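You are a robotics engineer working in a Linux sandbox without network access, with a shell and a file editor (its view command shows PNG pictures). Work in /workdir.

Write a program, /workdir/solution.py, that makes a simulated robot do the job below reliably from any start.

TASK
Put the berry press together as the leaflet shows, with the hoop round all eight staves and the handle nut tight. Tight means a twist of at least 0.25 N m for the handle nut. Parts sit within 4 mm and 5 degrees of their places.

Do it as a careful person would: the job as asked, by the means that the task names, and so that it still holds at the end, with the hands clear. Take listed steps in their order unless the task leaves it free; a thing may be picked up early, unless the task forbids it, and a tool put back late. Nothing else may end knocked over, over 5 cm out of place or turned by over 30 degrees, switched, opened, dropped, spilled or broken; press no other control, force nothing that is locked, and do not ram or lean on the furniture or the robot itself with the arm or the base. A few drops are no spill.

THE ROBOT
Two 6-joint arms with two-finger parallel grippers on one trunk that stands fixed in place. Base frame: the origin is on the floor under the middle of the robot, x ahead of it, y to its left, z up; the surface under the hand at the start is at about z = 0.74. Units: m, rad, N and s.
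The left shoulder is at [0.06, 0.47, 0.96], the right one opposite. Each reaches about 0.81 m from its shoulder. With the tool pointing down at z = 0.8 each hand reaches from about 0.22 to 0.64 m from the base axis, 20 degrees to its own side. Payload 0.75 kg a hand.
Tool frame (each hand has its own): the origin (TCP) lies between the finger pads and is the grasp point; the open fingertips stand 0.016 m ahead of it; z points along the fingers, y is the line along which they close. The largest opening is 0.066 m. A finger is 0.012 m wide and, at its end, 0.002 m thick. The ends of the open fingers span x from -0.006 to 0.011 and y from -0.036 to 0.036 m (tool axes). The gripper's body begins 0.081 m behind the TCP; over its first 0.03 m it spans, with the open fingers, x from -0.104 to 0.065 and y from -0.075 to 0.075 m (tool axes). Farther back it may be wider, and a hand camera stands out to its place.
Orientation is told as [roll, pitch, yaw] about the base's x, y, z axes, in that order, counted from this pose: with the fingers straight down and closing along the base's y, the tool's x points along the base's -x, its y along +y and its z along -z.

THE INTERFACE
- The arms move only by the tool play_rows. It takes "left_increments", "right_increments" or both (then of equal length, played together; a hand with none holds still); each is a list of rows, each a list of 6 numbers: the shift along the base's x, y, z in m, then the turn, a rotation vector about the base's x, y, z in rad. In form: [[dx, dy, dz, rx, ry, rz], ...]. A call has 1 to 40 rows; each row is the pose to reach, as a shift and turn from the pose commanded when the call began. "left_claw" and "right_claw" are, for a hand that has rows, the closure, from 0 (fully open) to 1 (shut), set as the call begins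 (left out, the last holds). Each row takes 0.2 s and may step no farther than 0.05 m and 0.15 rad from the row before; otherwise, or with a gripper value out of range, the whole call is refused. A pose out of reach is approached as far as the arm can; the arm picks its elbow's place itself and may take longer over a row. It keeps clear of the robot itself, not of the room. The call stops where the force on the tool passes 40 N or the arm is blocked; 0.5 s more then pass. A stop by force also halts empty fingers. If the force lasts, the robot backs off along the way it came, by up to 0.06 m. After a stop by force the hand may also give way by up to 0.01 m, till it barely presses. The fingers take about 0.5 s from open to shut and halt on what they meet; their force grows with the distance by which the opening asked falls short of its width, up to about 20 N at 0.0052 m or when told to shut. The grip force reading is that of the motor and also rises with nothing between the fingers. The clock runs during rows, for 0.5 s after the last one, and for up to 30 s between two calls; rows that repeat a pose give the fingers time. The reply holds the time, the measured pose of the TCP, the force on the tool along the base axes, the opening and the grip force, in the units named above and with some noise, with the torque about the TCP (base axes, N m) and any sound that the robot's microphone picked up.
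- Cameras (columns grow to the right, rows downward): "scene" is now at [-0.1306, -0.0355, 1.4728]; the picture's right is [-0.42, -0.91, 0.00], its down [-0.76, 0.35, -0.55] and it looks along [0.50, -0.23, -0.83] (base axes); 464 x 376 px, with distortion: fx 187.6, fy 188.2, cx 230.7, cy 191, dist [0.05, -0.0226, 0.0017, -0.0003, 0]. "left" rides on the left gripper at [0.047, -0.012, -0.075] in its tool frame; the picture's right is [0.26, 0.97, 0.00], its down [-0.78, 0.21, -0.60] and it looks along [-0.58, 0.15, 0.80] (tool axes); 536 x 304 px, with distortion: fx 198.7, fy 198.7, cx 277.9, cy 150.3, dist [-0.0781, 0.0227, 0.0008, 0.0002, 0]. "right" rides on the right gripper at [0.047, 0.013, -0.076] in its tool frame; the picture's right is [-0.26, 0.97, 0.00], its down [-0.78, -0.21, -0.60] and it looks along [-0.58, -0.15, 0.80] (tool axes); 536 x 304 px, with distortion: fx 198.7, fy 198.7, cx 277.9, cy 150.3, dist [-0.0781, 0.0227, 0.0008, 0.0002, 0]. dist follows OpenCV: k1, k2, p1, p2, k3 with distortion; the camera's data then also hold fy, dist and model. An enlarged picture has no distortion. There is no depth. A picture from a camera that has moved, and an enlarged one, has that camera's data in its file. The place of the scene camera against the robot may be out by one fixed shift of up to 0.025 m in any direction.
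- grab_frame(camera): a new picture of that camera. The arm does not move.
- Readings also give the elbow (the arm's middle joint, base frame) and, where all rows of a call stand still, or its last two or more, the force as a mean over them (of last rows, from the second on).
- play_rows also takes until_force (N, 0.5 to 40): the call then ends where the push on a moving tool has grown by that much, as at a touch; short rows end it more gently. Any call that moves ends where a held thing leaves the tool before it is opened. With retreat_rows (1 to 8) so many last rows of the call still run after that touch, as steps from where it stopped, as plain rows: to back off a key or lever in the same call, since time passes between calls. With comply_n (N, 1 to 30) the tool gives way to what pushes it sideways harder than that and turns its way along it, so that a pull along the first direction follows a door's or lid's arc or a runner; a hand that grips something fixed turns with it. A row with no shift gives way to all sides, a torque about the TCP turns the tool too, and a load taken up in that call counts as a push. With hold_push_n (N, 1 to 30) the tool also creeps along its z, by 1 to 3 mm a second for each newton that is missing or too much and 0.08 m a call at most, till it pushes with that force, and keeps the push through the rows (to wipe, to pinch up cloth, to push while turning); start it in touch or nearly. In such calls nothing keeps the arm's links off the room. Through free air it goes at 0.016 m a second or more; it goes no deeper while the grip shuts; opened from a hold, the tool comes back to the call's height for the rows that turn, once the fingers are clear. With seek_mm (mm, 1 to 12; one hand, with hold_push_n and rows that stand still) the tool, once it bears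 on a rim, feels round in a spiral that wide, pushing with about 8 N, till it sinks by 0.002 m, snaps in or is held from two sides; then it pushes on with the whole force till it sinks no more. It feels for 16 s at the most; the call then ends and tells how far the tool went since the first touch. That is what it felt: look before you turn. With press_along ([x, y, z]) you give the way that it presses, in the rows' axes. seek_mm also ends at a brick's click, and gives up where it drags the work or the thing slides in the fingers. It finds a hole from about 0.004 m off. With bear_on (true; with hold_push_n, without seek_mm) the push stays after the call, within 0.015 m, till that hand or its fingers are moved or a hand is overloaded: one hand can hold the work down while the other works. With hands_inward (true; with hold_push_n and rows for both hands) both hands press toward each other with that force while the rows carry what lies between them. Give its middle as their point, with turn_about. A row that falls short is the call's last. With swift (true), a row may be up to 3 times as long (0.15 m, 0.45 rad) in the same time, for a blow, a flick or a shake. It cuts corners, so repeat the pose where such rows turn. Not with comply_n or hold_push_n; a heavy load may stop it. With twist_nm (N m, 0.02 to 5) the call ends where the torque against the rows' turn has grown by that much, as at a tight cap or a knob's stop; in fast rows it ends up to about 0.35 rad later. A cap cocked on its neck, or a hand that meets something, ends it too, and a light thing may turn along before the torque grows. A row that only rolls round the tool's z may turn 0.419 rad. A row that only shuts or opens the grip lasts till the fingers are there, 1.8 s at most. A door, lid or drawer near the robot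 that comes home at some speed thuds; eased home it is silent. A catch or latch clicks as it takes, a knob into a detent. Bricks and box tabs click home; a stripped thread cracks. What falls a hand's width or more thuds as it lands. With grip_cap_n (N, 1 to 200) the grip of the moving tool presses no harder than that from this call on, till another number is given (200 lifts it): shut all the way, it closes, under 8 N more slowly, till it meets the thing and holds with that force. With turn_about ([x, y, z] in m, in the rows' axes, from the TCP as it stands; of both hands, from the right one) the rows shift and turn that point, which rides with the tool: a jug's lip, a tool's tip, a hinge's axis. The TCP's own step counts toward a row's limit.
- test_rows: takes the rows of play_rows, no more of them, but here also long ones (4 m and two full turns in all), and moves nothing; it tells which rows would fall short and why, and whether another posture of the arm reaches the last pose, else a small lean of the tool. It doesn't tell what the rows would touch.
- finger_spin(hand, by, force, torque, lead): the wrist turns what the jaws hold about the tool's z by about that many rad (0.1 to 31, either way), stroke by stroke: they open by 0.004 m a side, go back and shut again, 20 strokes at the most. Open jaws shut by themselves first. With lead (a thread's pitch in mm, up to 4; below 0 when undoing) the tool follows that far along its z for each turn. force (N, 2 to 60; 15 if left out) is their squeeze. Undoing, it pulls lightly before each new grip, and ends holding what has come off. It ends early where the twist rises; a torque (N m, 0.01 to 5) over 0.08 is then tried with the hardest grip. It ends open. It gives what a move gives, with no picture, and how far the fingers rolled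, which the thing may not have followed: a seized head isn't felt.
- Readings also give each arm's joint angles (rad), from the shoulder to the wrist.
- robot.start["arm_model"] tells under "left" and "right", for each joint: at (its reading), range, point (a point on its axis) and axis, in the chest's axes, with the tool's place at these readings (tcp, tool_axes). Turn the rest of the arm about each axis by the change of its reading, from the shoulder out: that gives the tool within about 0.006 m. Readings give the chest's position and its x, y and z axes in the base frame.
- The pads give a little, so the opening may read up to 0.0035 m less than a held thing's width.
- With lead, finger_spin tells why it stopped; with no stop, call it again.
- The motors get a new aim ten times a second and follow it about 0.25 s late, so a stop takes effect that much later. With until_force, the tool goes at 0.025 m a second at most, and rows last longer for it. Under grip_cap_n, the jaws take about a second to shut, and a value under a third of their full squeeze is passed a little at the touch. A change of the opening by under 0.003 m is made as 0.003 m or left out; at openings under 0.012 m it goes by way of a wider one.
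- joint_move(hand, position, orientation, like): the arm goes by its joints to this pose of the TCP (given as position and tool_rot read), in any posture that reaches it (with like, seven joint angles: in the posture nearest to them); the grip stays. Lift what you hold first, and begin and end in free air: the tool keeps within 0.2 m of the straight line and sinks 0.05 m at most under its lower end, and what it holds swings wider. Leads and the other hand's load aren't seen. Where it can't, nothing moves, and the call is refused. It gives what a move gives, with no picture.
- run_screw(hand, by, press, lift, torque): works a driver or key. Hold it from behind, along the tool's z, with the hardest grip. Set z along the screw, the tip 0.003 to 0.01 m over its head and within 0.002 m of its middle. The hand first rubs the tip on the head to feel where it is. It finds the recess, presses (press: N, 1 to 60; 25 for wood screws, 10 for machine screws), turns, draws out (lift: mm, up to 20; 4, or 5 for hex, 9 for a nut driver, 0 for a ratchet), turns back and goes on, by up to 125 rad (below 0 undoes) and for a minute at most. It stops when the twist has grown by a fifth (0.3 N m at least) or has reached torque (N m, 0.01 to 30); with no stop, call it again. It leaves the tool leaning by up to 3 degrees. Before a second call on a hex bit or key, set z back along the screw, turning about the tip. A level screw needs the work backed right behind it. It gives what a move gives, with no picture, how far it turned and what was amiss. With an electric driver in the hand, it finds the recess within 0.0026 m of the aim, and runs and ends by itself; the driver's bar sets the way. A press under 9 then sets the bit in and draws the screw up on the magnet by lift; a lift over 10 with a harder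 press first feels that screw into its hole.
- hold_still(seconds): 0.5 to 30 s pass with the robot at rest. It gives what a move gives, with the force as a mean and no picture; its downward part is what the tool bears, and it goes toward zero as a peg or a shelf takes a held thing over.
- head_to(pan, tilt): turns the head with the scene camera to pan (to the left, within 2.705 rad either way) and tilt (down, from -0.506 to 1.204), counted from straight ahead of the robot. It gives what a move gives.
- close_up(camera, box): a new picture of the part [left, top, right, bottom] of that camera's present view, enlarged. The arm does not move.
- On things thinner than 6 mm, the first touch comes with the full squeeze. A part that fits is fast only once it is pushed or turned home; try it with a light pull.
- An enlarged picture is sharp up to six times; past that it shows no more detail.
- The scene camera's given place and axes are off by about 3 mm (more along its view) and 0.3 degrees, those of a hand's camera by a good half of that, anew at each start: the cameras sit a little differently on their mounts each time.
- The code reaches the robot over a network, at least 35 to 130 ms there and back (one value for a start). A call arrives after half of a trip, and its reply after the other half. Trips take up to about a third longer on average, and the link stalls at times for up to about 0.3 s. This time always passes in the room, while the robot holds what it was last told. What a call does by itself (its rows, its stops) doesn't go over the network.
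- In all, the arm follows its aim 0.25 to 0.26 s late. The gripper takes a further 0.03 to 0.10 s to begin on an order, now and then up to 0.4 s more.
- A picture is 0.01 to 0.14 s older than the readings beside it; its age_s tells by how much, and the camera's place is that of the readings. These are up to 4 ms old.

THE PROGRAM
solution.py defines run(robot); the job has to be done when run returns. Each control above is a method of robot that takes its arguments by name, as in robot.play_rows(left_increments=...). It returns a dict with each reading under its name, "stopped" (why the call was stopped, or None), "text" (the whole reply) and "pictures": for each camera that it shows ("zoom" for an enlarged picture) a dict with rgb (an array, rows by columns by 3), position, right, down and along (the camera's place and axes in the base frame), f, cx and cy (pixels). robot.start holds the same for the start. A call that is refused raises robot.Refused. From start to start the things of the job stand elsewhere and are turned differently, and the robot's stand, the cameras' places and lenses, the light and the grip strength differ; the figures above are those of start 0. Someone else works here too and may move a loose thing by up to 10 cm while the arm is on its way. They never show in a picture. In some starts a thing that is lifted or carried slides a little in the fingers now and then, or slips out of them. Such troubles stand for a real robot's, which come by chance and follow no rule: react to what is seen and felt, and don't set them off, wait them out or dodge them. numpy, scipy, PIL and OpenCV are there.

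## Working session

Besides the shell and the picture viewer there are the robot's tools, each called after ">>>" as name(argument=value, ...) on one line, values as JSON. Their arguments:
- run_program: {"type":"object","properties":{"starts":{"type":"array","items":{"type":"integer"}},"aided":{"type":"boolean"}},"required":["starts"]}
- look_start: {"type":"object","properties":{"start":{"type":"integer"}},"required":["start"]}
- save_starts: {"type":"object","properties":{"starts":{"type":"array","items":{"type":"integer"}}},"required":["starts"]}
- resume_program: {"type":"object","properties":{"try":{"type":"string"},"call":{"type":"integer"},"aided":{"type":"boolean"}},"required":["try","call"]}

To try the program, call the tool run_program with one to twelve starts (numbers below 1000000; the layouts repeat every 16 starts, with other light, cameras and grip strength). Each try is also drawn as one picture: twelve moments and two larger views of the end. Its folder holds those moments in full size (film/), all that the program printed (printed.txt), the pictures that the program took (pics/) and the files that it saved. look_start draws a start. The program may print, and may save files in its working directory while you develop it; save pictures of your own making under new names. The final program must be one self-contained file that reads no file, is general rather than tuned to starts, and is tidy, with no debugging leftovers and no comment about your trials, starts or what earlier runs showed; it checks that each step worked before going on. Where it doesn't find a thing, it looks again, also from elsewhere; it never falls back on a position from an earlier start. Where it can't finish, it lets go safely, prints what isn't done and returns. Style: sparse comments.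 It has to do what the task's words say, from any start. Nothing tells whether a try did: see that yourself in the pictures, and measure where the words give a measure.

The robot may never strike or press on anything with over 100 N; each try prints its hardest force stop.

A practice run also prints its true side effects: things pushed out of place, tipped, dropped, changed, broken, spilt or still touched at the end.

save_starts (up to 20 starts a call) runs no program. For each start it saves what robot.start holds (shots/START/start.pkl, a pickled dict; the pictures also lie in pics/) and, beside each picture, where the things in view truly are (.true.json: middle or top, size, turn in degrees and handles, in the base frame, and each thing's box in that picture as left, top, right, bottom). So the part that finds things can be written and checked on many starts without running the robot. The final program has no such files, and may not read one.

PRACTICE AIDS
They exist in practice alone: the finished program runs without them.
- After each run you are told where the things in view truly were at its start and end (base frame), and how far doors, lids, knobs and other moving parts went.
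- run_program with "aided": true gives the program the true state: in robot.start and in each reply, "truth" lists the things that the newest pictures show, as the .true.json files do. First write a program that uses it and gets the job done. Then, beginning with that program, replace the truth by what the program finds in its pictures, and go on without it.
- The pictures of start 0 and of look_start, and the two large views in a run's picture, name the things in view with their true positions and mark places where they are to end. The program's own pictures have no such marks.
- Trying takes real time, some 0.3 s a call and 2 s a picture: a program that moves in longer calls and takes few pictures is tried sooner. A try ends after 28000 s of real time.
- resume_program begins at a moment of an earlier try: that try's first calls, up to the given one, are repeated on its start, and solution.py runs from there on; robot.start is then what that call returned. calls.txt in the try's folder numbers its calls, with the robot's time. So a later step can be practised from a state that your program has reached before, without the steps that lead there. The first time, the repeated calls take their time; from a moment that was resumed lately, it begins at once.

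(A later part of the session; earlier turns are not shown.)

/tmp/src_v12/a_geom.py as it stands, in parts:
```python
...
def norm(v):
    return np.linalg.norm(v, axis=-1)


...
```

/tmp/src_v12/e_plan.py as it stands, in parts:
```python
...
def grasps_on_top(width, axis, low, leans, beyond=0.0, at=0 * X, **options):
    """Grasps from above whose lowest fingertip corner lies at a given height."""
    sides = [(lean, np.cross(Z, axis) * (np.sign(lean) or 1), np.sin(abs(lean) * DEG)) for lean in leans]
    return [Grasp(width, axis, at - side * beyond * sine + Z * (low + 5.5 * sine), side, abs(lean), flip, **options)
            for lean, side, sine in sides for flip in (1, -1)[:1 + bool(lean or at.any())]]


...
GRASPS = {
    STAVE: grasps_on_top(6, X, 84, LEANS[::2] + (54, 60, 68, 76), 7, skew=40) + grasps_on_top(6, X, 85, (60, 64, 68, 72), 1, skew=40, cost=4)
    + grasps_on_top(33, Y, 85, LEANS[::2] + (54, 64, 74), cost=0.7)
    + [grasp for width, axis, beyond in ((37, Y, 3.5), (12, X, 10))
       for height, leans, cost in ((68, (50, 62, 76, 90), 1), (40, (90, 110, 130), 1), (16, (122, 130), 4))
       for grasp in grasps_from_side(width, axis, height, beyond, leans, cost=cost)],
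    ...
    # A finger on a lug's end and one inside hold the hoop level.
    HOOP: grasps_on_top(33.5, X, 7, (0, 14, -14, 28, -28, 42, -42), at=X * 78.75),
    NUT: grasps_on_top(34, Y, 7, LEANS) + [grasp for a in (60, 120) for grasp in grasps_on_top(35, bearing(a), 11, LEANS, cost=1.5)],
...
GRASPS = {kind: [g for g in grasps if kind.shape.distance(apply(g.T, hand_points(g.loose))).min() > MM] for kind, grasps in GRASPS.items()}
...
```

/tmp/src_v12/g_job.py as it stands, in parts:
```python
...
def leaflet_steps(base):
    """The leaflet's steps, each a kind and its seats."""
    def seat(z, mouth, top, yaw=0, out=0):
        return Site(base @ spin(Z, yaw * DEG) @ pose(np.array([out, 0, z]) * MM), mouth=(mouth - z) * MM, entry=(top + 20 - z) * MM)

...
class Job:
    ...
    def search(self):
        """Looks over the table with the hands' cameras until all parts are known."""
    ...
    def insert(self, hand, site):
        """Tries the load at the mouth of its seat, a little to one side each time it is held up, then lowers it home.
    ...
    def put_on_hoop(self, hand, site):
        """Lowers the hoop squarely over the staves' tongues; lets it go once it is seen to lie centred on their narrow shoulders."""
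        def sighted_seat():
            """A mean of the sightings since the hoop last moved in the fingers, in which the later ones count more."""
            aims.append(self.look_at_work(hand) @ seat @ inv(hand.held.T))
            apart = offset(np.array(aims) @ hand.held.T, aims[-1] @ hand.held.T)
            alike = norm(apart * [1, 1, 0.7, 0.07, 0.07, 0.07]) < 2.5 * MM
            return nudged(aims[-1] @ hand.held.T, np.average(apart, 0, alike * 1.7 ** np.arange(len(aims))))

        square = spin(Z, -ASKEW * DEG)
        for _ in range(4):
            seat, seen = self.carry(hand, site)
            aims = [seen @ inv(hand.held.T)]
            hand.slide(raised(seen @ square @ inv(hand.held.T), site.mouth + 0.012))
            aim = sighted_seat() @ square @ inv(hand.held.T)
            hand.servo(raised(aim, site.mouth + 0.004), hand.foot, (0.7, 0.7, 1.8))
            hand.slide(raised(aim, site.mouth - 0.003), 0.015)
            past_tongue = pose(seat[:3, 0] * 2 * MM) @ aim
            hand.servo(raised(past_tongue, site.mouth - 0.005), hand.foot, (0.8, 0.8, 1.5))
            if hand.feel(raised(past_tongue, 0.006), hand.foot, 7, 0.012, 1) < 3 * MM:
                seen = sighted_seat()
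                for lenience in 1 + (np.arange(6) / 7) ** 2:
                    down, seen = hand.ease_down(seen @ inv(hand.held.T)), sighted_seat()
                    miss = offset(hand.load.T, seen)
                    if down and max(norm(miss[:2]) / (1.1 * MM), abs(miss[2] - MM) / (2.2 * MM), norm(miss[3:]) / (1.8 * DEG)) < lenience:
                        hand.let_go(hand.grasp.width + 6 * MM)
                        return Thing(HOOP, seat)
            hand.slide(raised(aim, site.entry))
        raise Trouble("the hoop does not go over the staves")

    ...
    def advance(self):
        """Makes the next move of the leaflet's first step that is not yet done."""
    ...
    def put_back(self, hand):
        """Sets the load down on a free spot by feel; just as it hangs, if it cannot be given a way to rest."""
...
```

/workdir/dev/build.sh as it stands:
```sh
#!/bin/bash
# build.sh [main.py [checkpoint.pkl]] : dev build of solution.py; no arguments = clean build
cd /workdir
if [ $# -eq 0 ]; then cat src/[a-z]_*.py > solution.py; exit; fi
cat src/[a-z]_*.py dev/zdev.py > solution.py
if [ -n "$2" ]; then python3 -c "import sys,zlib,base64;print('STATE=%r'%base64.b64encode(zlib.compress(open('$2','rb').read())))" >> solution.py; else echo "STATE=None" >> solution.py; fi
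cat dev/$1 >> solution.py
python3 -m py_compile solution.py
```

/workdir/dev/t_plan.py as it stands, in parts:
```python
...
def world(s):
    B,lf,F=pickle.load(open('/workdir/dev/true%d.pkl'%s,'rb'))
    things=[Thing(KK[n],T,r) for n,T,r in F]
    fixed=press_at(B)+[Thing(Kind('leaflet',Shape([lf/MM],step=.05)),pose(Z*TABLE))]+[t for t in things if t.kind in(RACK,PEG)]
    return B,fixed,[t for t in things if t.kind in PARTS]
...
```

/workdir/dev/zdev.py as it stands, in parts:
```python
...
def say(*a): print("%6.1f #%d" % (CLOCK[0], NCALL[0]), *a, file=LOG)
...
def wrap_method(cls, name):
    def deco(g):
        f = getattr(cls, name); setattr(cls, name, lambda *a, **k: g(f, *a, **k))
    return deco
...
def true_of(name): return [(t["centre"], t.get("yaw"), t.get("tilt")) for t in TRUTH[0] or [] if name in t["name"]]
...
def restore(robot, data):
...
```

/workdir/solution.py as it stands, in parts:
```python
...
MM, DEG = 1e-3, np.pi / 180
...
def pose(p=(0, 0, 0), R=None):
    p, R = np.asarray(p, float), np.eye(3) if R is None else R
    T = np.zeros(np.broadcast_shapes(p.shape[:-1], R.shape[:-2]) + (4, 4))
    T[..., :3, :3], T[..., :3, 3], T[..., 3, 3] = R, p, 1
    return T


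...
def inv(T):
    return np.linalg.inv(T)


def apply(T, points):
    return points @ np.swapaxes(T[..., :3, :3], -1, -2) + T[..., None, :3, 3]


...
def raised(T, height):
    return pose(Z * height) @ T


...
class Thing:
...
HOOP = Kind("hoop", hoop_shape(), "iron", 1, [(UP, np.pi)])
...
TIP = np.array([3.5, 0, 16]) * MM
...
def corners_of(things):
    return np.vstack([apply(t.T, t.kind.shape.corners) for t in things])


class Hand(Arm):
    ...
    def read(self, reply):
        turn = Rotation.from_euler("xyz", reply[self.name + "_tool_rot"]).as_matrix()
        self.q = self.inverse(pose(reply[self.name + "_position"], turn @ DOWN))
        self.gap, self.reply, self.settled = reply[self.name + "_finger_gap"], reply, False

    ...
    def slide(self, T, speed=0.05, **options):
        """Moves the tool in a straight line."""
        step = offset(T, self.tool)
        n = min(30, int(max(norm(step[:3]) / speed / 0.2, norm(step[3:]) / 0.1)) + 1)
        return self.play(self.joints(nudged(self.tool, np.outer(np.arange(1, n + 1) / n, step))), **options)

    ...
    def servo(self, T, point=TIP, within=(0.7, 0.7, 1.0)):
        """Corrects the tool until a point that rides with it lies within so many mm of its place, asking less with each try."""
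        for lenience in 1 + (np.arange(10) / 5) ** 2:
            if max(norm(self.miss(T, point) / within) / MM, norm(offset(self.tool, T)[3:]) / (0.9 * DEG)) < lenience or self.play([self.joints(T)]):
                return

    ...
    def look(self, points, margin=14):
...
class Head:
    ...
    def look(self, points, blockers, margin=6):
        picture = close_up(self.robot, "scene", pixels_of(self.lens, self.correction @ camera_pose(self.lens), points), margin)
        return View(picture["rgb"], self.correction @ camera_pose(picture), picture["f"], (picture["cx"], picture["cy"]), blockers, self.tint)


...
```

```bash
cd /workdir; sed -n 120,175p dev/zdev.py; cat dev/m1.py; sed -n 60,171p src/b_see.py
```

```text
    cost, m = f(s, *a)
    if m is not None: m.cost = cost
    return cost, m
@wrap_method(Job, "pick")
def _(f, s, m):
    TARGET[0] = m.source.thing
    say("PICK", m.source.thing.kind.name, m.arm.name, "at", m.source.thing.centre / MM, "rest", m.source.thing.rest, "w %.0f tilt %.0f skew %d cost %.1f" % (m.grasp.width / MM, tilt(m.source.T @ m.turn @ m.grasp.T), m.source.skew, getattr(m, "cost", -1)), "to", m.target.T[:3, 3] / MM, m.target.rest, "real %.0f" % (time.time() - T0))
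    return f(s, m)
@wrap_method(Job, "note")
def _(f, s, found):
    f(s, found)
    for t in found: say("  found", t.kind.name, t.centre / MM, "rest", t.rest, "score %.2f" % t.score)
@wrap_method(Head, "overview")
def _(f, s, *a):
    v = f(s, *a); cv2.imwrite("v%04d_overview.jpg" % NCALL[0], np.clip(v.rgb - 6, 0, 255).astype(np.uint8)[..., ::-1]); return v
@wrap_method(Job, "__init__")
def _(f, s, robot): JOB[0] = s; f(s, robot)
@wrap_method(Job, "get_bearings")
def _(f, s): f(s); truth_of(s.press[0]); say("BASE", s.press[0].T[:3, 3] / MM, heading(s.press[0].T) / DEG, "true shift", SHIFT[0] is not None and SHIFT[0] / MM)
NAMED = {k.name: k for k in PARTS + (RACK, PEG, BASE, SCREW, ELBOW_ROOM)}
NAMED.update({"g%s%d" % (k.name, i): g for k, gs in GRASPS.items() for i, g in enumerate(gs)})
class Pk(pickle.Pickler):
    def persistent_id(s, o):
        if isinstance(o, Tap): return "robot"
        if isinstance(o, Kind) and o.name in NAMED: return o.name
        if isinstance(o, np.ndarray) and o.ndim == 3 and o.dtype == np.uint8: return "img%d,%d" % o.shape[:2]
        if isinstance(o, type) and o.__name__ in globals() and o.__module__ == __name__: return "cls" + o.__name__
def checkpoint(tag):
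    with open("ck%04d.pkl" % NCALL[0], "wb") as f: Pk(f).dump((JOB[0], NCALL[0], SHIFT[0]))
def restore(robot, data):
    class Un(pickle.Unpickler):
        def persistent_load(s, k):
            if k == "robot": return robot
            if k.startswith("img"): return np.zeros((*map(int, k[3:].split(",")), 3), np.uint8)
            return globals()[k[3:]] if k.startswith("cls") else NAMED[k]
    JOB[0], NCALL[0], SHIFT[0] = Un(io.BytesIO(zlib.decompress(base64.b64decode(data)))).load()
    robot.start = dict(robot.start, pictures={"scene": JOB[0].head.lens, **{h.name: h.lens for h in JOB[0].hands}})
    return JOB[0]
def guarded(body):
    def run(robot):
        try: body(Tap(robot))
        except (Exception, KeyboardInterrupt) as e: say(traceback.format_exc()); print("EXC", repr(e)[:200])
        for h in JOB[0].hands if JOB[0] else []: say("last", h.name, h.q / DEG)
        say("END real %.0f" % (time.time() - T0)); pickle.dump(VIEWS, open("views.pkl", "wb")); pickle.dump(LOADS, open("loads.pkl", "wb"))
    return run
@wrap_method(Job, "sighted")
def _(f, s, view, thing, reaches):
    r = f(s, view, thing, reaches)
    if thing.kind is HEAD and r.shown > .5:
        o = settle(view, laid(HEAD, r.T, 1 - r.rest), [t for t in s.things if t is not thing], (5, 3, 2, 1.3, 0.8), prior([6, 6, 2], [0.5, 0.5, 10]))
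        say("  HEADREST", r.rest, "score %.2f other %.2f" % (r.score, o.score), "hand" if view is LASTVIEW[0] else "scene", true_of("thrust"))
    return r
@wrap_method(Hand, "ease_down")
def _(f, s, aim):
    r = f(s, aim); say("  EASE", r, s.miss(aim, s.foot) / MM); return r
_run, _Job = run, Job
@guarded
def run(robot):
    global Job
    if STATE:
        job = restore(robot, STATE); r = robot.hold_still(seconds=.5)
        for h in job.hands: h.read(r)
        Job = lambda robot: job
    try: _run(robot)
    finally: Job = _Job
    job = JOB[0]; v = job.head.look(corners_of(job.press), job.limbs); shot("end", v, [])
    v = job.scene_of_press()
    for t in job.placed: job.sits(v, t)

    def on_plane(self, pixels, z):
        rays = np.c_[(pixels - self.centre) / self.f, np.ones(len(pixels))] @ self.T[:3, :3].T
        return self.eye + rays * ((z - self.eye[2]) / rays[:, 2:].clip(None, -1e-3))

    def scale(self, points):
        return self.f / ((points - self.eye) @ self.T[:3, 2]).clip(0.003)

    def holds(self, pixels, margin=3):
        return ((pixels > margin) & (pixels < self.size - 1 - margin)).all(-1)

    def at(self, image, pixels, outside=0):
        u = np.rint(pixels.clip(0, self.size - 1)).astype(int)
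        return np.where(self.holds(pixels, 0), image[u[..., 1], u[..., 0]], outside)

    def mask(self, things, grow=0):
        mask = np.zeros(self.size[::-1], np.uint8)
        for thing in things:
            for piece in thing.kind.shape.pieces:
                u = self.project(apply(thing.T, piece)).clip(-8000, 8000)
                cv2.fillConvexPoly(mask, cv2.convexHull((u * 8).astype(np.int32)), 1, shift=3)
        return cv2.dilate(mask, np.ones((2 * grow + 1,) * 2, np.uint8))

    def unhidden(self, points, others, grow=1.5 * MM):
        free = self.holds(self.project(points))
        for other in others:
            rays, to = unit(points - self.eye), other.centre - self.eye
            test = free & (norm(np.cross(rays, to)) < other.kind.shape.radius + grow)
            if test.any():
                back = inv(other.T)
                ends = apply(back, points[test] - rays[test] * 2 * grow)
                free[test] = ~other.kind.shape.hides(apply(back, self.eye)[0], ends, grow)
        return free


def match_edges(view, thing, reach, others):
    """For each visible model edge point, the likeliest picture edge along its normal."""
    R = thing.T[:3, :3]
    points, out, outline, face = thing.kind.shape.edges(apply(inv(thing.T), view.eye)[0])
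    points, out, top = apply(thing.T, points), out @ R.T, face @ R[2] > 0.7
    keep = view.unhidden(points, others + view.blockers)
    if keep.sum() < 4:
        return None
    points, out, outline, top = points[keep], out[keep], outline[keep], top[keep]
    u, scale = view.project(points), view.scale(points)
    normal = unit(view.project(points + out * 1e-4) - u)
    sigma = (reach * scale).clip(1.2)
    step = np.clip(np.median(sigma) / 7, 0.5, 3)
    span, side = max(1, round(1.1 / step)), max(1, round(2.6 / step))
    n = int(2.3 * min(sigma.max(), 2 * np.median(sigma)) / step) + side + span
    s = np.arange(-n, n + 1) * step
    line = (u[:, None] + normal[:, None] * s[:, None]).astype(np.float32)

    def across(image, k):
        values = cv2.remap(image, line, None, cv2.INTER_LINEAR, borderMode=cv2.BORDER_REPLICATE)
        return np.roll(values, k, 1), np.roll(values, -k, 1)

    inner, outer = across(view.rgb, span)
    change = 2 * (outer - inner) / (outer + inner)
    light = change.mean(2)
    strength = np.sqrt(light ** 2 + 6 * ((change - light[..., None]) ** 2).sum(2))
    before, after = np.roll(strength, 1, 1), np.roll(strength, -1, 1)
    peak = (strength > before) & (strength >= after) & (np.abs(s) < (n - side - 0.5) * step)
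    fitting = np.where(top[:, None], np.where(light < 0, 0.9, 0.2), 0.6)
    if thing.kind.colour:
        inner, outer = across(view.colour(thing.kind.colour), side)
        fitting = np.where(outline[:, None], 0.12 + 0.88 * inner * (1 - 0.6 * outer), fitting)
    merit = peak * ramp(strength, 0.03, 0.3) * fitting
    best = (merit * np.exp(-0.5 * (s / sigma[:, None]) ** 2)).argmax(1)
    pick = np.arange(len(u)), best
    curve = (before + after - 2 * strength)[pick].clip(None, -1e-6)
    shift = s[best] + step * (0.5 * (before - after)[pick] / curve).clip(-0.5, 0.5)
    plane = unit(np.cross(np.c_[u + normal * shift[:, None] - view.centre, np.full(len(u), view.f)],
                          np.c_[-normal[:, 1], normal[:, 0], 0 * shift])) @ view.T[:3, :3].T
    noise = np.hypot(0.25 * MM, 0.5 / scale)
    return points, plane, dot(plane, view.eye - points), merit[pick], noise, outline


def prior(shift, turn, frame=np.eye(4), pivot=np.zeros(3)):
    """Information on a motion about a pivot, from spreads (mm, degrees) in a frame's axes."""
    A = np.kron(np.eye(2), frame[:3, :3].T)
    A[:3, 3:] = A[:3, :3] @ skew(pivot - frame[:3, 3])
    return A.T @ np.diag(np.r_[np.broadcast_to(shift, 3) * MM, np.broadcast_to(turn, 3) * DEG] ** -2.0) @ A


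class Fit:
    """Moves things as one body, about the first one's centre, until their edges meet those in the views."""

    def __init__(self, views, things, belief, reaches, others=()):
        self.pivot, self.x = things[0].centre, np.zeros(6)
        self.info, self.support, self.seen = np.zeros((6, 6)), 0.0, 0
        for reach in np.array(reaches) * MM:
            moved = [Thing(t.kind, self.motion @ t.T) for t in things]
            found = [match_edges(view, t, reach, [m for m in moved if m is not t] + list(others)) for view in views for t in moved]
            found = [f for f in found if f]
            if not found:
                return
            points, plane, gap, merit, noise, outline = (np.concatenate(c) for c in zip(*found))
            J = np.c_[plane, np.cross(points - self.pivot - self.x[:3], plane)]
            tolerance, dx = np.hypot(reach / 2.5, noise), np.zeros(6)
            for _ in range(4):
                weight = merit / (1 + ((gap - J @ dx) / tolerance) ** 2) / tolerance ** 2 / 4
                self.info = (J.T * weight) @ J
                dx = np.linalg.solve(self.info + belief, J.T @ (weight * gap) - belief @ self.x)
            self.x = self.x + dx
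        good = ramp(merit, 0.1, 0.4) * ramp(np.abs(gap - J @ dx) / noise, 3.2, 1.6)
        share = np.where(outline, 1, 0.4)
        self.support, self.seen = good @ share / share.sum(), len(good)

    @property
    def motion(self):
        return pose(self.pivot + self.x[:3], rot(self.x[3:])) @ pose(-self.pivot)
```

```bash
cd /workdir; for a in "039_start80 639 662" "039_start86 613 630" "044_start98 563 583"; do set -- $a; echo == $1; awk -v a=$2 -v b=$3 '{n=substr($2,2)+0} n>=a+10 && n<=b' runs/$1/log.txt | cut -c1-170; done; echo; python3 - <<'E'
import glob,re
import numpy as np
for f in sorted(glob.glob('/workdir/runs/0[34]*/log.txt')):
    cur=None;k=0
    for l in open(f):
        if ' PICK ' in l: cur=l.split('PICK')[1].split()[0];k=0;lean=re.search(r'tilt (\d+)',l).group(1)
        m=re.search(r'load sup (\S+) seen \d+ \[(.*?)\] \[(.*?)\]',l)
        if m:
            k+=1
            x=np.array(m.group(2).split(),float);r=np.array(m.group(3).split(),float)
            if (np.linalg.norm(x)>3.2 and cur=='hoop') : print(f[14:26],l.split()[1],cur,lean,'look',k,m.group(1),x,r)
E
```

```text
== 039_start80
 893.0 #650      creep [-1.5 -0.  -0.8]
 893.0 #650   refit hoop [ 472.2 -495.4  748. ] score 0.72 shown 0.37 [-0.2  0.2] rise 0.6 yaw -0.2
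 894.0 #651      play r 1 p err [-0.7  0.4 -0.6] [-0.   0.2  0. ] q 1.65 0.93 F [-0.7 -0.5  4.2]  gap 49.8 
 894.9 #652      play r 1 p err [0.4 1.2 0.3] [-0.1  0.1  0.5] q 1.64 0.92 F [-8.9  2.3  3.8]  gap 49.8 
 895.7 #653      play r 1 p err [ 1.2 -0.1 -0.2] [ 0.1 -0.3 -0.1] q 1.64 0.90 F [-4.9  1.1  4.1]  gap 49.8 
 896.6 #654      play r 1  err [-0.7  0.4 -1.1] [-0.3  0.2  0.4] q 1.64 0.91 F [-2.9 -0.2  1.2]  gap 49.8 
 897.4 #655      play r 1  err [ 0.6  1.3 -0.4] [ 0.2  0.  -0.1] q 1.64 0.90 F [ 1.1  0.7 -1.2]  gap 49.8 
 898.2 #656      play r 1  err [-0.  -0.9 -1.1] [-0.1  0.   0. ] q 1.64 0.90 F [ 7.2 -0.9 -3.7]  gap 49.8 
 899.7 #657      play r 3  err [-0.2 -0.3 -0.1] [-0.1  0.   0.1] q 1.64 0.90 F [ 4.3 -0.7 -0.1]  gap 33.8 
 901.1 #658      play r 4  err [ -3.9   0.2 -10.1] [-0.1  0.8  0.4] q 1.65 0.95 F [  5.5  -0.8 -10.4]  gap 33.8 
 902.3 #660   load sup 0.60 seen 72 [ 0.1  0.8 -0.4] [-0.2 -0.1  0.1] truth [0.1 0.8 0.2]
 906.1 #661    ! play_rows stopped in row 5 (right hand): the held thing left the tool; the commanded pose is now the measured one
 906.1 #661      play r 23 mFalse err [  37.1 -139.7 -101. ] [ 0.1 -0.  66. ] q 1.55 1.17 F [ 1.7 -0.2  0.2]  gap 0.0 STOP
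 906.1 #661 TROUBLE the right arm was stopped on its way: stopped in row 5 (right hand): the held thing left the tool; the commanded pose is now the measured one
 906.1 #661 FREE [(None, 52.8), ('hoop', 0.0)]
== 039_start86
 778.9 #623      play r 1 p err [-0.5  0.4 -0.6] [0.1 0.1 0.1] q 1.80 0.88 F [-0.3  0.3  2.8]  gap 49.9 
 779.7 #624      play r 1  err [-1.2 -0.2 -1.1] [0.  0.3 0. ] q 1.80 0.88 F [-7.  -1.4  2.4]  gap 49.9 
 780.5 #625      play r 1  err [ 0.5 -0.3  0.4] [-0.1  0.1 -0.3] q 1.80 0.88 F [-8.5 -3.3  1.4]  gap 49.9 
 781.8 #626      play r 3  err [ 0.3  0.3 -0. ] [-0.  -0.1  0. ] q 1.80 0.88 F [0.6 0.6 0.8]  gap 33.8 
 783.9 #627    ! play_rows stopped in row 4 (right hand): the held thing left the tool; the commanded pose is now the measured one
 783.9 #627      play r 4  err [-0.5  1.  -1.5] [0.4 0.1 0. ] q 1.79 0.95 F [-0.7  0.   0.2]  gap 0.0 STOP
 783.9 #627 TROUBLE the hoop slipped out of the fingers
 783.9 #627 FREE [(None, 21.7), ('hoop', 0.0)]
 786.3 #629      play r 3  err [0. 0. 0.] [-0.  0. -0.] q 1.79 0.95 F [-1.3 -0.8  0.8]  gap 5.9 
 787.7 #630      play r 4  err [-0.8  0.5 -3.4] [-0.   0.7  0.3] q 1.75 1.06 F [-0.4 -0.7 -6.5]  gap 5.9 
== 044_start98
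 751.3 #573      play r 1 p err [0.7 0.3 0. ] [-0.3  0.1  0.1] q 1.76 0.55 F [-7.9  1.1  3.5]  gap 49.9 
 752.1 #574      play r 1 p err [ 0.9 -1.2 -0.2] [ 0.3 -0.1 -0.3] q 1.76 0.53 F [-8.1  2.9  3.9]  gap 49.9 
 752.9 #575      play r 1  err [ 0.3  0.1 -0.2] [-0.3  0.2 -0.1] q 1.76 0.53 F [-1.6 -0.1  0.9]  gap 49.9 
 754.3 #576      play r 3  err [-0.5 -0.1 -0.3] [-0.1  0.1  0.1] q 1.76 0.53 F [ 3.3 -1.7  2.4]  gap 33.5 
 755.8 #577      play r 4  err [-4.7  0.  -9.4] [-0.   1.6  0.2] q 1.75 0.62 F [  5.5  -1.2 -10.4]  gap 33.8 
 756.9 #579      creep [ 1.3 -0.2  1.5]
 756.9 #579   load sup 0.84 seen 204 [ 0.6 -0.7  0.2] [0.4 1.5 0.2] 
 764.4 #580      play r 28 m err [12.1  1.4 11.2] [ 0.6  3.6 -0.8] q 1.53 1.94 F [ 2.  -0.5 -7.4]  gap 33.8 
 768.7 #581    ! play_rows heard: thud / stopped in row 16 (right hand): the held thing left the tool; the commanded pose is now the measured one
 768.7 #581      play r 27 mFalse err [ -13.2 -141.9   85.8] [  6.7  -0.7 -72.8] q 1.50 1.55 F [-0.8 -0.2 -0.5]  gap 0.0 STOP
 768.7 #581 TROUBLE the right arm was stopped on its way: stopped in row 16 (right hand): the held thing left the tool; the commanded pose is now the measured one
 768.7 #581 FREE [(None, 48.9), ('hoop', 0.0)]
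 770.9 #583      play r 3  err [0. 0. 0.] [-0. -0. -0.] q 1.50 1.55 F [1.2 0.7 1. ]  gap 6.0 

034_start49/ #509 hoop 14 look 2 0.64 [ 2.2  0.3 10.9] [-3.7  2.   0.5]
036_start73/ #642 hoop 14 look 3 0.71 [-2.   1.3 10.6] [-3.4 -0.2 -1. ]
036_start79/ #589 hoop 14 look 2 0.80 [-0.5 -0.2  3.8] [ 1.4 -0.3 -0.1]
039_start92/ #575 hoop 14 look 2 0.83 [-1.   0.1  6.7] [-2.8 -0.  -0.3]
039_start94/ #736 hoop 28 look 2 0.80 [-2.1 -0.2  5. ] [0.8 0.2 0.4]
044_start98/ #639 hoop 28 look 4 0.83 [3.1 0.3 4. ] [-0.5  1.3  0.6]
046_start111 #574 hoop 14 look 2 0.80 [-0.6  0.   3.2] [ 0.7 -0.2 -0.2]
```

```bash
cd /workdir; python3 - <<'E'
import glob,re
import numpy as np
out={};n={}
for f in sorted(glob.glob('/workdir/runs/03[4-9]*/log.txt')+glob.glob('/workdir/runs/04[0-6]*/log.txt')):
    cur=None;k=0
    for l in open(f):
        if ' PICK ' in l: cur=l.split('PICK')[1].split()[0];k=0;n[cur]=n.get(cur,0)+1
        m=re.search(r'load sup (\S+) seen \d+ \[(.*?)\] \[(.*?)\]',l)
        if m and cur:
            k+=1
            x=np.array(m.group(2).split(),float);r=np.array(m.group(3).split(),float)
            if np.linalg.norm(x)>3.5 and np.linalg.norm(r)<4 and k<=2 and float(m.group(1))>.6: out.setdefault(cur,[]).append(round(float(np.linalg.norm(x)),1))
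print(n)
for k,v in out.items(): print(k,sorted(v))
E
python3 - <<'E'
import sys; sys.path.insert(0,'/workdir/dev')
p='/workdir/src/e_plan.py'; s=open(p).read()
s=s.replace("HOOP: grasps_on_top(33.5, X, 7, (0,","HOOP: grasps_on_top(33.5, X, 4, (0,"); open(p,'w').write(s)
p='/workdir/src/g_job.py'; s=open(p).read()
s=s.replace("hand.slide(raised(aim, site.mouth - 0.003), 0.015)","hand.slide(raised(aim, site.mouth - 0.001), 0.015)")
s=s.replace("past_tongue = pose(seat[:3, 0] * 2 * MM) @ aim","past_tongue = pose(seat[:3, 0] * 1.6 * MM) @ aim")
s=s.replace("hand.servo(raised(past_tongue, site.mouth - 0.005), hand.foot, (0.8, 0.8, 1.5))","hand.servo(raised(past_tongue, site.mouth - 0.0025), hand.foot, (0.8, 0.8, 1.5))")
open(p,'w').write(s)
E
cat > dev/m14.py <<'E'
HELD = np.array([[0.008841, 0.970599, 0.240541, 0.0008], [0.998985, 0.002052, -0.044997, -0.079193], [-0.044168, 0.240695, -0.969595, 0.029338], [0.0, 0.0, 0.0, 1.0]])
def hoop_truth(job):
    job.head.look(corners_of(job.press), job.limbs)
    h = [t for t in TRUTH[0] if "hoop" in t["name"]][0]
    return (np.array(h["centre"]) - [.495, -.150, .864]) / MM, h["yaw"], h["tilt"], [t[2] for t in true_of("stave")]
@wrap_method(Job, "put_on_hoop")
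def _(f, s, hand, site):
    say("HELD tip in hoop", apply(inv(hand.held.T), TIP) / MM); return f(s, hand, site)
@wrap_method(Hand, "let_go")
def _(f, s, *a):
    if s.held and s.held.kind is HOOP: say("BEFORE LETGO", hoop_truth(JOB[0]), apply(inv(s.held.T), TIP) / MM)
    return f(s, *a)
@guarded
def run(robot):
    r = robot.hold_still(seconds=.5)
    job = restore(robot, STATE)
    for h in job.hands: h.read(r)
    hand = job.hands[1]; job.loose = [t for t in job.loose if t.kind is not HOOP]
    H0 = pose(HELD[:3, 3], Rotation.from_matrix(HELD[:3, :3]).as_matrix())
    hand.held, hand.grasp = Thing(HOOP, H0.copy()), GRASPS[HOOP][0]
    site = next(s for k, s in leaflet_steps(job.press[0].T) if k is HOOP)[0]
    job.steps = [(k, [site] if k is HOOP else s) for k, s in job.steps]
    hand.slide(raised(hand.tool, site.entry - 0.006))
    job.put_back(hand)
    job.advance()
    print(hoop_truth(job))
E
dev/build.sh m14.py runs/039_start92/ck0552.pkl; python3 -c "
exec(open('/workdir/solution.py').read().split('# ================================================================ DEV LAYER')[0]); print(len(GRASPS[HOOP]))"
```

```text
{'sleeve': 44, 'spacer': 108, 'stave': 396, 'hoop': 43, 'pressing': 39, 'thrust': 46, 'brass': 37, 'handle': 35}
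stave [3.5, 3.6, 3.7, 4.0, 4.0, 4.0, 4.2, 4.2, 4.4, 4.4, 4.6, 4.6, 4.6, 4.8, 4.9, 5.0, 5.1, 5.1, 5.1, 5.2, 5.2, 5.5, 6.0, 6.3, 6.4, 6.6, 6.6, 6.7, 6.9, 8.0, 9.7, 10.1, 10.1, 11.5]
spacer [5.1]
hoop [3.8, 5.4, 6.8]
thrust [3.6, 5.0]
sleeve [4.0]
14
```

>>> resume_program(try="039_start92", call=588, aided=true)

```text
start 92: the program ran to its end; ended at 820 s after 86 calls; force stops 0; side effects: none; picture: runs/053_start92/film.png
truly, at the start (base frame, m): screw sleeve middle [0.359, -0.213, 0.775], turned -94.0 degrees; oak pressing disc middle [0.359, -0.313, 0.754], turned 102.0 degrees; spacer block middle [0.398, 0.031, 0.749], turned 108.0 degrees; spacer block middle [0.354, 0.176, 0.749], turned 167.0 degrees; thrust head middle [0.385, -0.458, 0.748], turned -84.0 degrees; brass ring middle [0.377, -0.548, 0.744], turned -98.0 degrees; basket stave middle [0.59, -0.027, 0.79], turned -179.0 degrees; basket stave middle [0.689, 0.228, 0.79], turned 102.0 degrees; basket stave middle [0.308, -0.157, 0.79], turned 75.0 degrees; basket stave middle [0.31, 0.098, 0.79], turned -29.0 degrees; basket stave middle [0.398, -0.11, 0.79], turned -24.0 degrees; basket stave middle [0.462, -0.032, 0.79], turned 71.0 degrees; basket stave middle [0.437, 0.205, 0.79], turned 176.0 degrees; basket stave middle [0.659, -0.148, 0.79], turned -36.0 degrees; iron hoop middle [0.575, -0.397, 0.748], turned -124.0 degrees; handle nut middle [0.344, -0.071, 0.752], turned 76.0 degrees
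truly, at the end (base frame, m): screw sleeve middle [0.494, -0.151, 0.811], turned 161.0 degrees; oak pressing disc middle [0.359, -0.313, 0.754], turned 102.0 degrees; spacer block middle [0.398, 0.031, 0.749], turned 108.0 degrees; spacer block middle [0.354, 0.176, 0.749], turned 167.0 degrees; thrust head middle [0.385, -0.458, 0.748], turned -84.0 degrees; brass ring middle [0.377, -0.548, 0.744], turned -98.0 degrees; basket stave middle [0.454, -0.109, 0.826], turned 135.0 degrees; basket stave middle [0.495, -0.208, 0.826], turned -90.0 degrees; basket stave middle [0.553, -0.15, 0.826], turned -180.0 degrees; basket stave middle [0.437, -0.15, 0.826], turned 0.0 degrees; basket stave middle [0.536, -0.191, 0.826], turned -44.0 degrees; basket stave middle [0.495, -0.092, 0.826], turned 90.0 degrees; basket stave middle [0.536, -0.109, 0.826], turned -135.0 degrees; basket stave middle [0.454, -0.191, 0.826], turned 45.0 degrees; iron hoop middle [0.495, -0.15, 0.864], turned -88.0 degrees; handle nut middle [0.344, -0.071, 0.752], turned 76.0 degrees
(array([0., 0., 0.]), -88.0, 0, [0, 1, 0, 0, 0, 0, 0, 0])
```

```bash
cd /workdir; awk '/PICK/{p=1} p' runs/053_start92/log.txt | cut -c1-175 | tail -62
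```

```text
 771.2 #580   press(scene) sup 0.79 seen 1206 [ 0.7 -0.2 -0.4] [ 0.1 -0.  -0.2]
 771.2 #581   load sup 0.82 seen 483 [ 0.2 -0.5  0.4] [-0.2 -0.  -0. ] truth [-0.4  1.3  0.2]
 774.5 #582      play r 9  err [-0.4 -1.7  1.6] [ 0.  -0.4 -0.3] q 1.79 0.69 F [ 2.1 -0.8  1.9]  gap 33.6 
 775.5 #584   press sup 0.89 seen 537 [-0.5  0.8  0.2] [ 0.   0.1 -0.1]
 775.5 #585   press(scene) sup 0.77 seen 945 [ 0.7 -0.3 -0.3] [ 0.1 -0.  -0.2]
 775.5 #586   load sup 0.83 seen 427 [-0.2  0.2  0.2] [ 0.1 -0.   0.1] truth [-0.4  0.9 -0.3]
 777.6 #587      play r 1  err [-1.3 -0.5 -0.2] [-0.4  0.1 -0.1] q 1.80 0.69 F [-2.6 -2.2 -0.8]  gap 33.6 
 778.3 #588      play r 1  err [-0.4  0.4 -0.8] [0.1 0.2 0.1] q 1.80 0.68 F [-5.1 -2.1 -2.1]  gap 33.6 
 779.3 #589      play r 2  err [ 1.3 -0.   0.6] [ 0.3 -0.1  0.4] q 1.80 0.66 F [1.3 1.2 0.9]  gap 33.6 
 780.2 #590      play r 1  err [ 0.1 -0.6 -0.5] [ 0.1  0.1 -0.1] q 1.81 0.66 F [-0.9 -2.2 -0.6]  gap 33.6 
 780.9 #591      play r 1 p err [-0.1 -1.4 -0.2] [-0.6  0.1 -0.3] q 1.81 0.66 F [-2.  -1.8 -0.6]  gap 33.6 
 782.3 #592      play r 4 u7 p err [0.7 0.4 1.5] [-0.  -0.3  0. ] q 1.82 0.63 F [ 1.6 -0.4  0.9]  gap 33.6 
 782.3 #592   feel left 1.5 [0.7 0.4 1.5]
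 783.4 #594   press sup 0.90 seen 509 [-0.5  1.1 -0.1] [-0.1  0.1  0. ]
 783.4 #595   press(scene) sup 0.79 seen 849 [ 0.6 -0.2 -0.6] [ 0.1 -0.  -0.2]
 783.4 #596   load sup 0.86 seen 379 [ 0.  -0.2  0.3] [-0.3  0.1  0. ] truth [-0.3  1.5 -0.6]
 785.1 #597      play r 1  err [-0.4 -2.3 -1.8] [-0.4  0.1 -0.3] q 1.82 0.61 F [-10.2  -4.8  -2.9]  gap 33.6 
 785.9 #598      play r 1  err [ 0.4  0.6 -0.1] [ 0.2  0.2 -0.3] q 1.81 0.61 F [-6.9 -4.2 -5.2]  gap 33.6 
 786.6 #599      play r 1  err [1.6 1.1 0.8] [ 0.2 -0.2  0.2] q 1.81 0.60 F [ 7.6  4.6 -4.1]  gap 33.6 
 787.6 #600      play r 1  err [-1.4 -1.6 -3. ] [-0.3  0.1  0.2] q 1.82 0.60 F [ 8.9  3.4 -8.1]  gap 33.6 
 788.3 #601      play r 1  err [-0.3  0.2  0.7] [-0.   0.  -0.3] q 1.81 0.61 F [-1.2 -1.3 -9.9]  gap 33.6 
 789.1 #602      play r 1  err [0.8 0.7 3.4] [ 0.1 -0.2  0.4] q 1.81 0.60 F [ 1.5  1.9 -2. ]  gap 33.6 
 789.8 #603      play r 1  err [ 0.8 -0.7  2.6] [-0.1 -0.2  0.2] q 1.82 0.59 F [ 0.1 -1.7  1.3]  gap 33.6 
 790.6 #604      play r 1  err [-0.4 -1.2 -2.5] [-0.   0.1 -0.1] q 1.82 0.60 F [-1.9 -2.7 -6.7]  gap 33.6 
 791.5 #605      play r 1  err [-1.3 -0.4 -2. ] [-0.2  0.5 -0.1] q 1.81 0.61 F [-1.1 -2.1 -7. ]  gap 33.6 
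 792.2 #606      play r 1  err [ 0.6  0.4 -0.8] [-0.1 -0.1 -0.1] q 1.81 0.60 F [ 2.2 -0.1 -6. ]  gap 33.6 
 793.0 #607      play r 1  err [ 0.8  0.8 -0.7] [ 0.2 -0.1 -0.1] q 1.81 0.60 F [ 7.   4.7 -7.9]  gap 33.6 
 793.7 #608      play r 1  err [-0.5 -0.5 -0.8] [ 0.1 -0.  -0.1] q 1.82 0.60 F [10.   7.2 -7.2]  gap 33.6 
 794.5 #609      play r 1  err [0.4 0.9 3. ] [ 0.2 -0.4  0.2] q 1.82 0.59 F [-1.3 -1.4 -1. ]  gap 33.6 
 795.3 #610      play r 1  err [-0.4 -0.6  1.9] [-0.1  0.1  0.1] q 1.82 0.60 F [-5.6 -3.6  0.1]  gap 33.6 
 796.2 #611      play r 1  err [-0.8 -0.7 -2.9] [ 0.   0.3 -0.1] q 1.82 0.60 F [-4.3 -2.7 -7.5]  gap 33.6 
 796.9 #612      play r 1  err [-0.1 -0.9 -1.8] [-0.3  0.2  0.2] q 1.82 0.60 F [ 0.7 -1.7 -7.8]  gap 33.6 
 797.7 #613      play r 1  err [1.  0.9 0.1] [ 0.1  0.1 -0.1] q 1.81 0.60 F [-1.6 -2.7 -9.1]  gap 33.6 
 798.5 #614      play r 1  err [ 1.   0.4 -0.1] [ 0.2 -0.2 -0.2] q 1.81 0.60 F [ 5.6  4.  -8.1]  gap 33.6 
 799.3 #615      play r 1  err [ 0.5  0.3 -0.3] [ 0.2 -0.2 -0.1] q 1.82 0.60 F [10.7  5.  -7.6]  gap 33.6 
 800.0 #616      play r 1  err [-0.2  0.2  1.4] [-0.  -0.2  0.2] q 1.82 0.59 F [ 5.1  1.9 -1.3]  gap 33.6 
 800.8 #617      play r 1  err [-0.2  0.1  2.4] [ 0.2 -0.2 -0.2] q 1.82 0.59 F [-1.2 -2.3  2.4]  gap 33.6 
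 801.5 #618      play r 1  err [-0.4 -0.5  1.2] [-0.1 -0.   0.1] q 1.82 0.59 F [-8.5 -5.5  0. ]  gap 33.6 
 802.3 #619      play r 1  err [-1.1 -1.  -3.5] [-0.   0.6 -0.2] q 1.82 0.60 F [-3.3 -2.9 -6.8]  gap 33.6 
 803.0 #620      play r 1  err [-0.3 -0.6 -2.4] [-0.4  0.3  0.3] q 1.81 0.61 F [ 0.6 -1.1 -7.1]  gap 33.6 
 803.8 #621      play r 1  err [-0.  -0.4 -1.7] [-0.1  0.2 -0.2] q 1.81 0.60 F [-0.1 -1.4 -8.7]  gap 33.6 
 804.6 #622      play r 1  err [ 0.4  0.7 -1.2] [ 0.1  0.1 -0.1] q 1.81 0.60 F [ 6.9  3.6 -8. ]  gap 33.6 
 805.4 #623      play r 1  err [0.6 1.2 2. ] [ 0.2 -0.3  0.1] q 1.82 0.59 F [ 9.5  6.6 -6. ]  gap 33.6 
 806.1 #624      play r 1  err [ 0.4 -0.7  2.7] [-0.1 -0.3  0.1] q 1.82 0.59 F [-0.4 -0.8 -1.3]  gap 33.6 
 807.0 #625      play r 1  err [ 0.1 -0.4  1.7] [ 0.1 -0.1 -0.3] q 1.82 0.59 F [-1.1 -1.2  0.4]  gap 33.6 
 807.0 #625   EASE True [ 0.5 -0.4  1.2]
 808.0 #627   press sup 0.90 seen 504 [-0.6  1.2  0.2] [0.  0.1 0. ]
 808.0 #628   press(scene) sup 0.82 seen 896 [ 0.8 -0.2 -0.4] [ 0.2 -0.1 -0.3]
 808.0 #629   load sup 0.87 seen 341 [ 0.1  0.1 -0. ] [-0.1 -0.1 -0.1] truth [-0.2  1.2 -0.2]
 808.0 #630 BEFORE LETGO (array([0., 0., 1.]), -88.0, 0, [0, 4, 0, 0, 0, 0, 0, 1]) [[80.   0.3  7.5]]
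 810.0 #631      play r 3  err [ 0.9 -1.9  0.1] [-0.2  0.  -0.3] q 1.82 0.59 F [-5.3 -4.7  1.4]  gap 39.4 
 811.8 #632      play r 6  err [3.1 6.6 5.3] [ 0.6 -0.6  0.5] q 1.83 0.72 F [ 7.2  5.6 -1.8]  gap 39.7 
 812.9 #634   press sup 0.81 seen 880 [-0.7  1.   0.3] [0.1 0.2 0.1]
 812.9 #634   SITS hoop True sup 0.82 seen 192 [ 0.4 -0.1  0.5] [ 0.   0.4 -0.4]
 812.9 #634   placed hoop truth [-0.9 -0.1 -0.5]
 819.4 #635      play r 27 mFalse err [2.5 1.8 8.5] [-0.6  2.3 -0.5] q 1.58 1.93 F [-0.2  0.2 -5.5]  gap 39.7 
 819.4 #636   press(scene) sup 0.84 seen 1293 [ 0.5 -0.1 -0.1] [ 0.2 -0.  -0.3]
 819.4 #636   SITS(scene) hoop True sup 0.91 seen 266 [ 0.  -0.   0.2] [-0.3  0.1 -0.8]
 819.4 #636 HOOP truth [-0.9 -0.1 -0.5] [([0.495, -0.15, 0.864], -88.0, 0)] [0, 1, 0, 0, 0, 0, 0, 0]
 819.4 #637 last left [  7.6 -20.2  90.3  -1.3 110.7   7.9]
 819.4 #637 last right [ -5.8 -19.2  90.8  -0.9 110.8  -5.8]
 819.4 #637 END real 871
```

```bash
cd /workdir; awk '/PICK/{p=1} p' runs/053_start92/log.txt | cut -c1-175 | head -24; dev/build.sh; python3 -m py_compile solution.py; rm -rf /tmp/src_v13; cp -r src /tmp/src_v13; diff -r /tmp/src_v12 src
```

```text
 754.1 #562 PICK hoop right at [ 600.2 -339.8  748. ] rest 0 w 34 tilt 28 skew 0 cost 0.8 to [ 511.2 -157.5  855.5] None real 790
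 756.1 #563      play r 6 mFalse err [-0.   0.1  2.3] [-0.1 -0.   0.5] q 1.93 0.56 F [1.3 0.9 3.8]  gap 49.9 
 757.2 #565   refit hoop [ 600. -340.  748.] score 0.75 shown 0.82 [-0.2 -0.2] rise -1.6 yaw 0.0
 758.7 #566      play r 4  err [ 0.2 -2.2  1.2] [ 0.2 -0.3 -0.4] q 1.89 0.50 F [-8.  -2.4  3.9]  gap 49.9 
 759.4 #567      play r 1  err [-0.4 -0.1  0.2] [-0.  -0.1 -0.1] q 1.89 0.50 F [-7.6 -2.4  3. ]  gap 49.9 
 760.5 #569   refit hoop [ 599.9 -339.7  748. ] score 0.78 shown 0.75 [-0.1  0.2] rise -1.6 yaw 0.2
 761.4 #570      play r 1 p err [-0.4 -0.7  0.4] [-0.1  0.1 -0.3] q 1.88 0.50 F [-7.7 -1.2  3.4]  gap 49.9 
 762.1 #571      play r 1 p err [ 0.1  1.3 -0.3] [-0.2  0.2  0.2] q 1.86 0.49 F [-6.6 -1.8  3.7]  gap 49.9 
 763.0 #572      play r 1 p err [ 0.3 -0.7 -0.4] [ 0.2 -0.1 -0.1] q 1.86 0.47 F [-7.3 -1.2  4.6]  gap 49.9 
 764.1 #573      play r 3  err [ 0.4  0.  -0.5] [ 0.  -0.  -0.3] q 1.85 0.47 F [-5.9 -0.9  1.9]  gap 33.6 
 765.5 #574      play r 4  err [-5.3 -2.4 -9.8] [-0.3  1.2 -0. ] q 1.86 0.52 F [  9.9   3.7 -11.5]  gap 33.6 
 766.5 #576   load sup 0.81 seen 200 [-0.5 -0.8  0. ] [ 0.   0.1 -0.1] truth [-0.3  1.6 -1.6]
 766.5 #576 HELD tip in hoop [[79.6  0.5  7.4]]
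 770.2 #577      play r 13 mFalse err [4.9 1.9 1.5] [0.2 0.8 0.4] q 1.60 0.93 F [ 1.4 -0.3  0.9]  gap 33.6 
 771.2 #579   press sup 0.87 seen 544 [-0.5  0.7  0. ] [-0.   0.2  0.1]
 771.2 #580   press(scene) sup 0.79 seen 1206 [ 0.7 -0.2 -0.4] [ 0.1 -0.  -0.2]
 771.2 #581   load sup 0.82 seen 483 [ 0.2 -0.5  0.4] [-0.2 -0.  -0. ] truth [-0.4  1.3  0.2]
 774.5 #582      play r 9  err [-0.4 -1.7  1.6] [ 0.  -0.4 -0.3] q 1.79 0.69 F [ 2.1 -0.8  1.9]  gap 33.6 
 775.5 #584   press sup 0.89 seen 537 [-0.5  0.8  0.2] [ 0.   0.1 -0.1]
 775.5 #585   press(scene) sup 0.77 seen 945 [ 0.7 -0.3 -0.3] [ 0.1 -0.  -0.2]
 775.5 #586   load sup 0.83 seen 427 [-0.2  0.2  0.2] [ 0.1 -0.   0.1] truth [-0.4  0.9 -0.3]
 777.6 #587      play r 1  err [-1.3 -0.5 -0.2] [-0.4  0.1 -0.1] q 1.80 0.69 F [-2.6 -2.2 -0.8]  gap 33.6 
 778.3 #588      play r 1  err [-0.4  0.4 -0.8] [0.1 0.2 0.1] q 1.80 0.68 F [-5.1 -2.1 -2.1]  gap 33.6 
 779.3 #589      play r 2  err [ 1.3 -0.   0.6] [ 0.3 -0.1  0.4] q 1.80 0.66 F [1.3 1.2 0.9]  gap 33.6 
diff -r /tmp/src_v12/e_plan.py src/e_plan.py
61c61
<     HOOP: grasps_on_top(33.5, X, 7, (0, 14, -14, 28, -28, 42, -42), at=X * 78.75),
---
>     HOOP: grasps_on_top(33.5, X, 4, (0, 14, -14, 28, -28, 42, -42), at=X * 78.75),
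diff -r /tmp/src_v12/g_job.py src/g_job.py
348,350c348,350
<             hand.slide(raised(aim, site.mouth - 0.003), 0.015)
<             past_tongue = pose(seat[:3, 0] * 2 * MM) @ aim
<             hand.servo(raised(past_tongue, site.mouth - 0.005), hand.foot, (0.8, 0.8, 1.5))
---
>             hand.slide(raised(aim, site.mouth - 0.001), 0.015)
>             past_tongue = pose(seat[:3, 0] * 1.6 * MM) @ aim
>             hand.servo(raised(past_tongue, site.mouth - 0.0025), hand.foot, (0.8, 0.8, 1.5))
```

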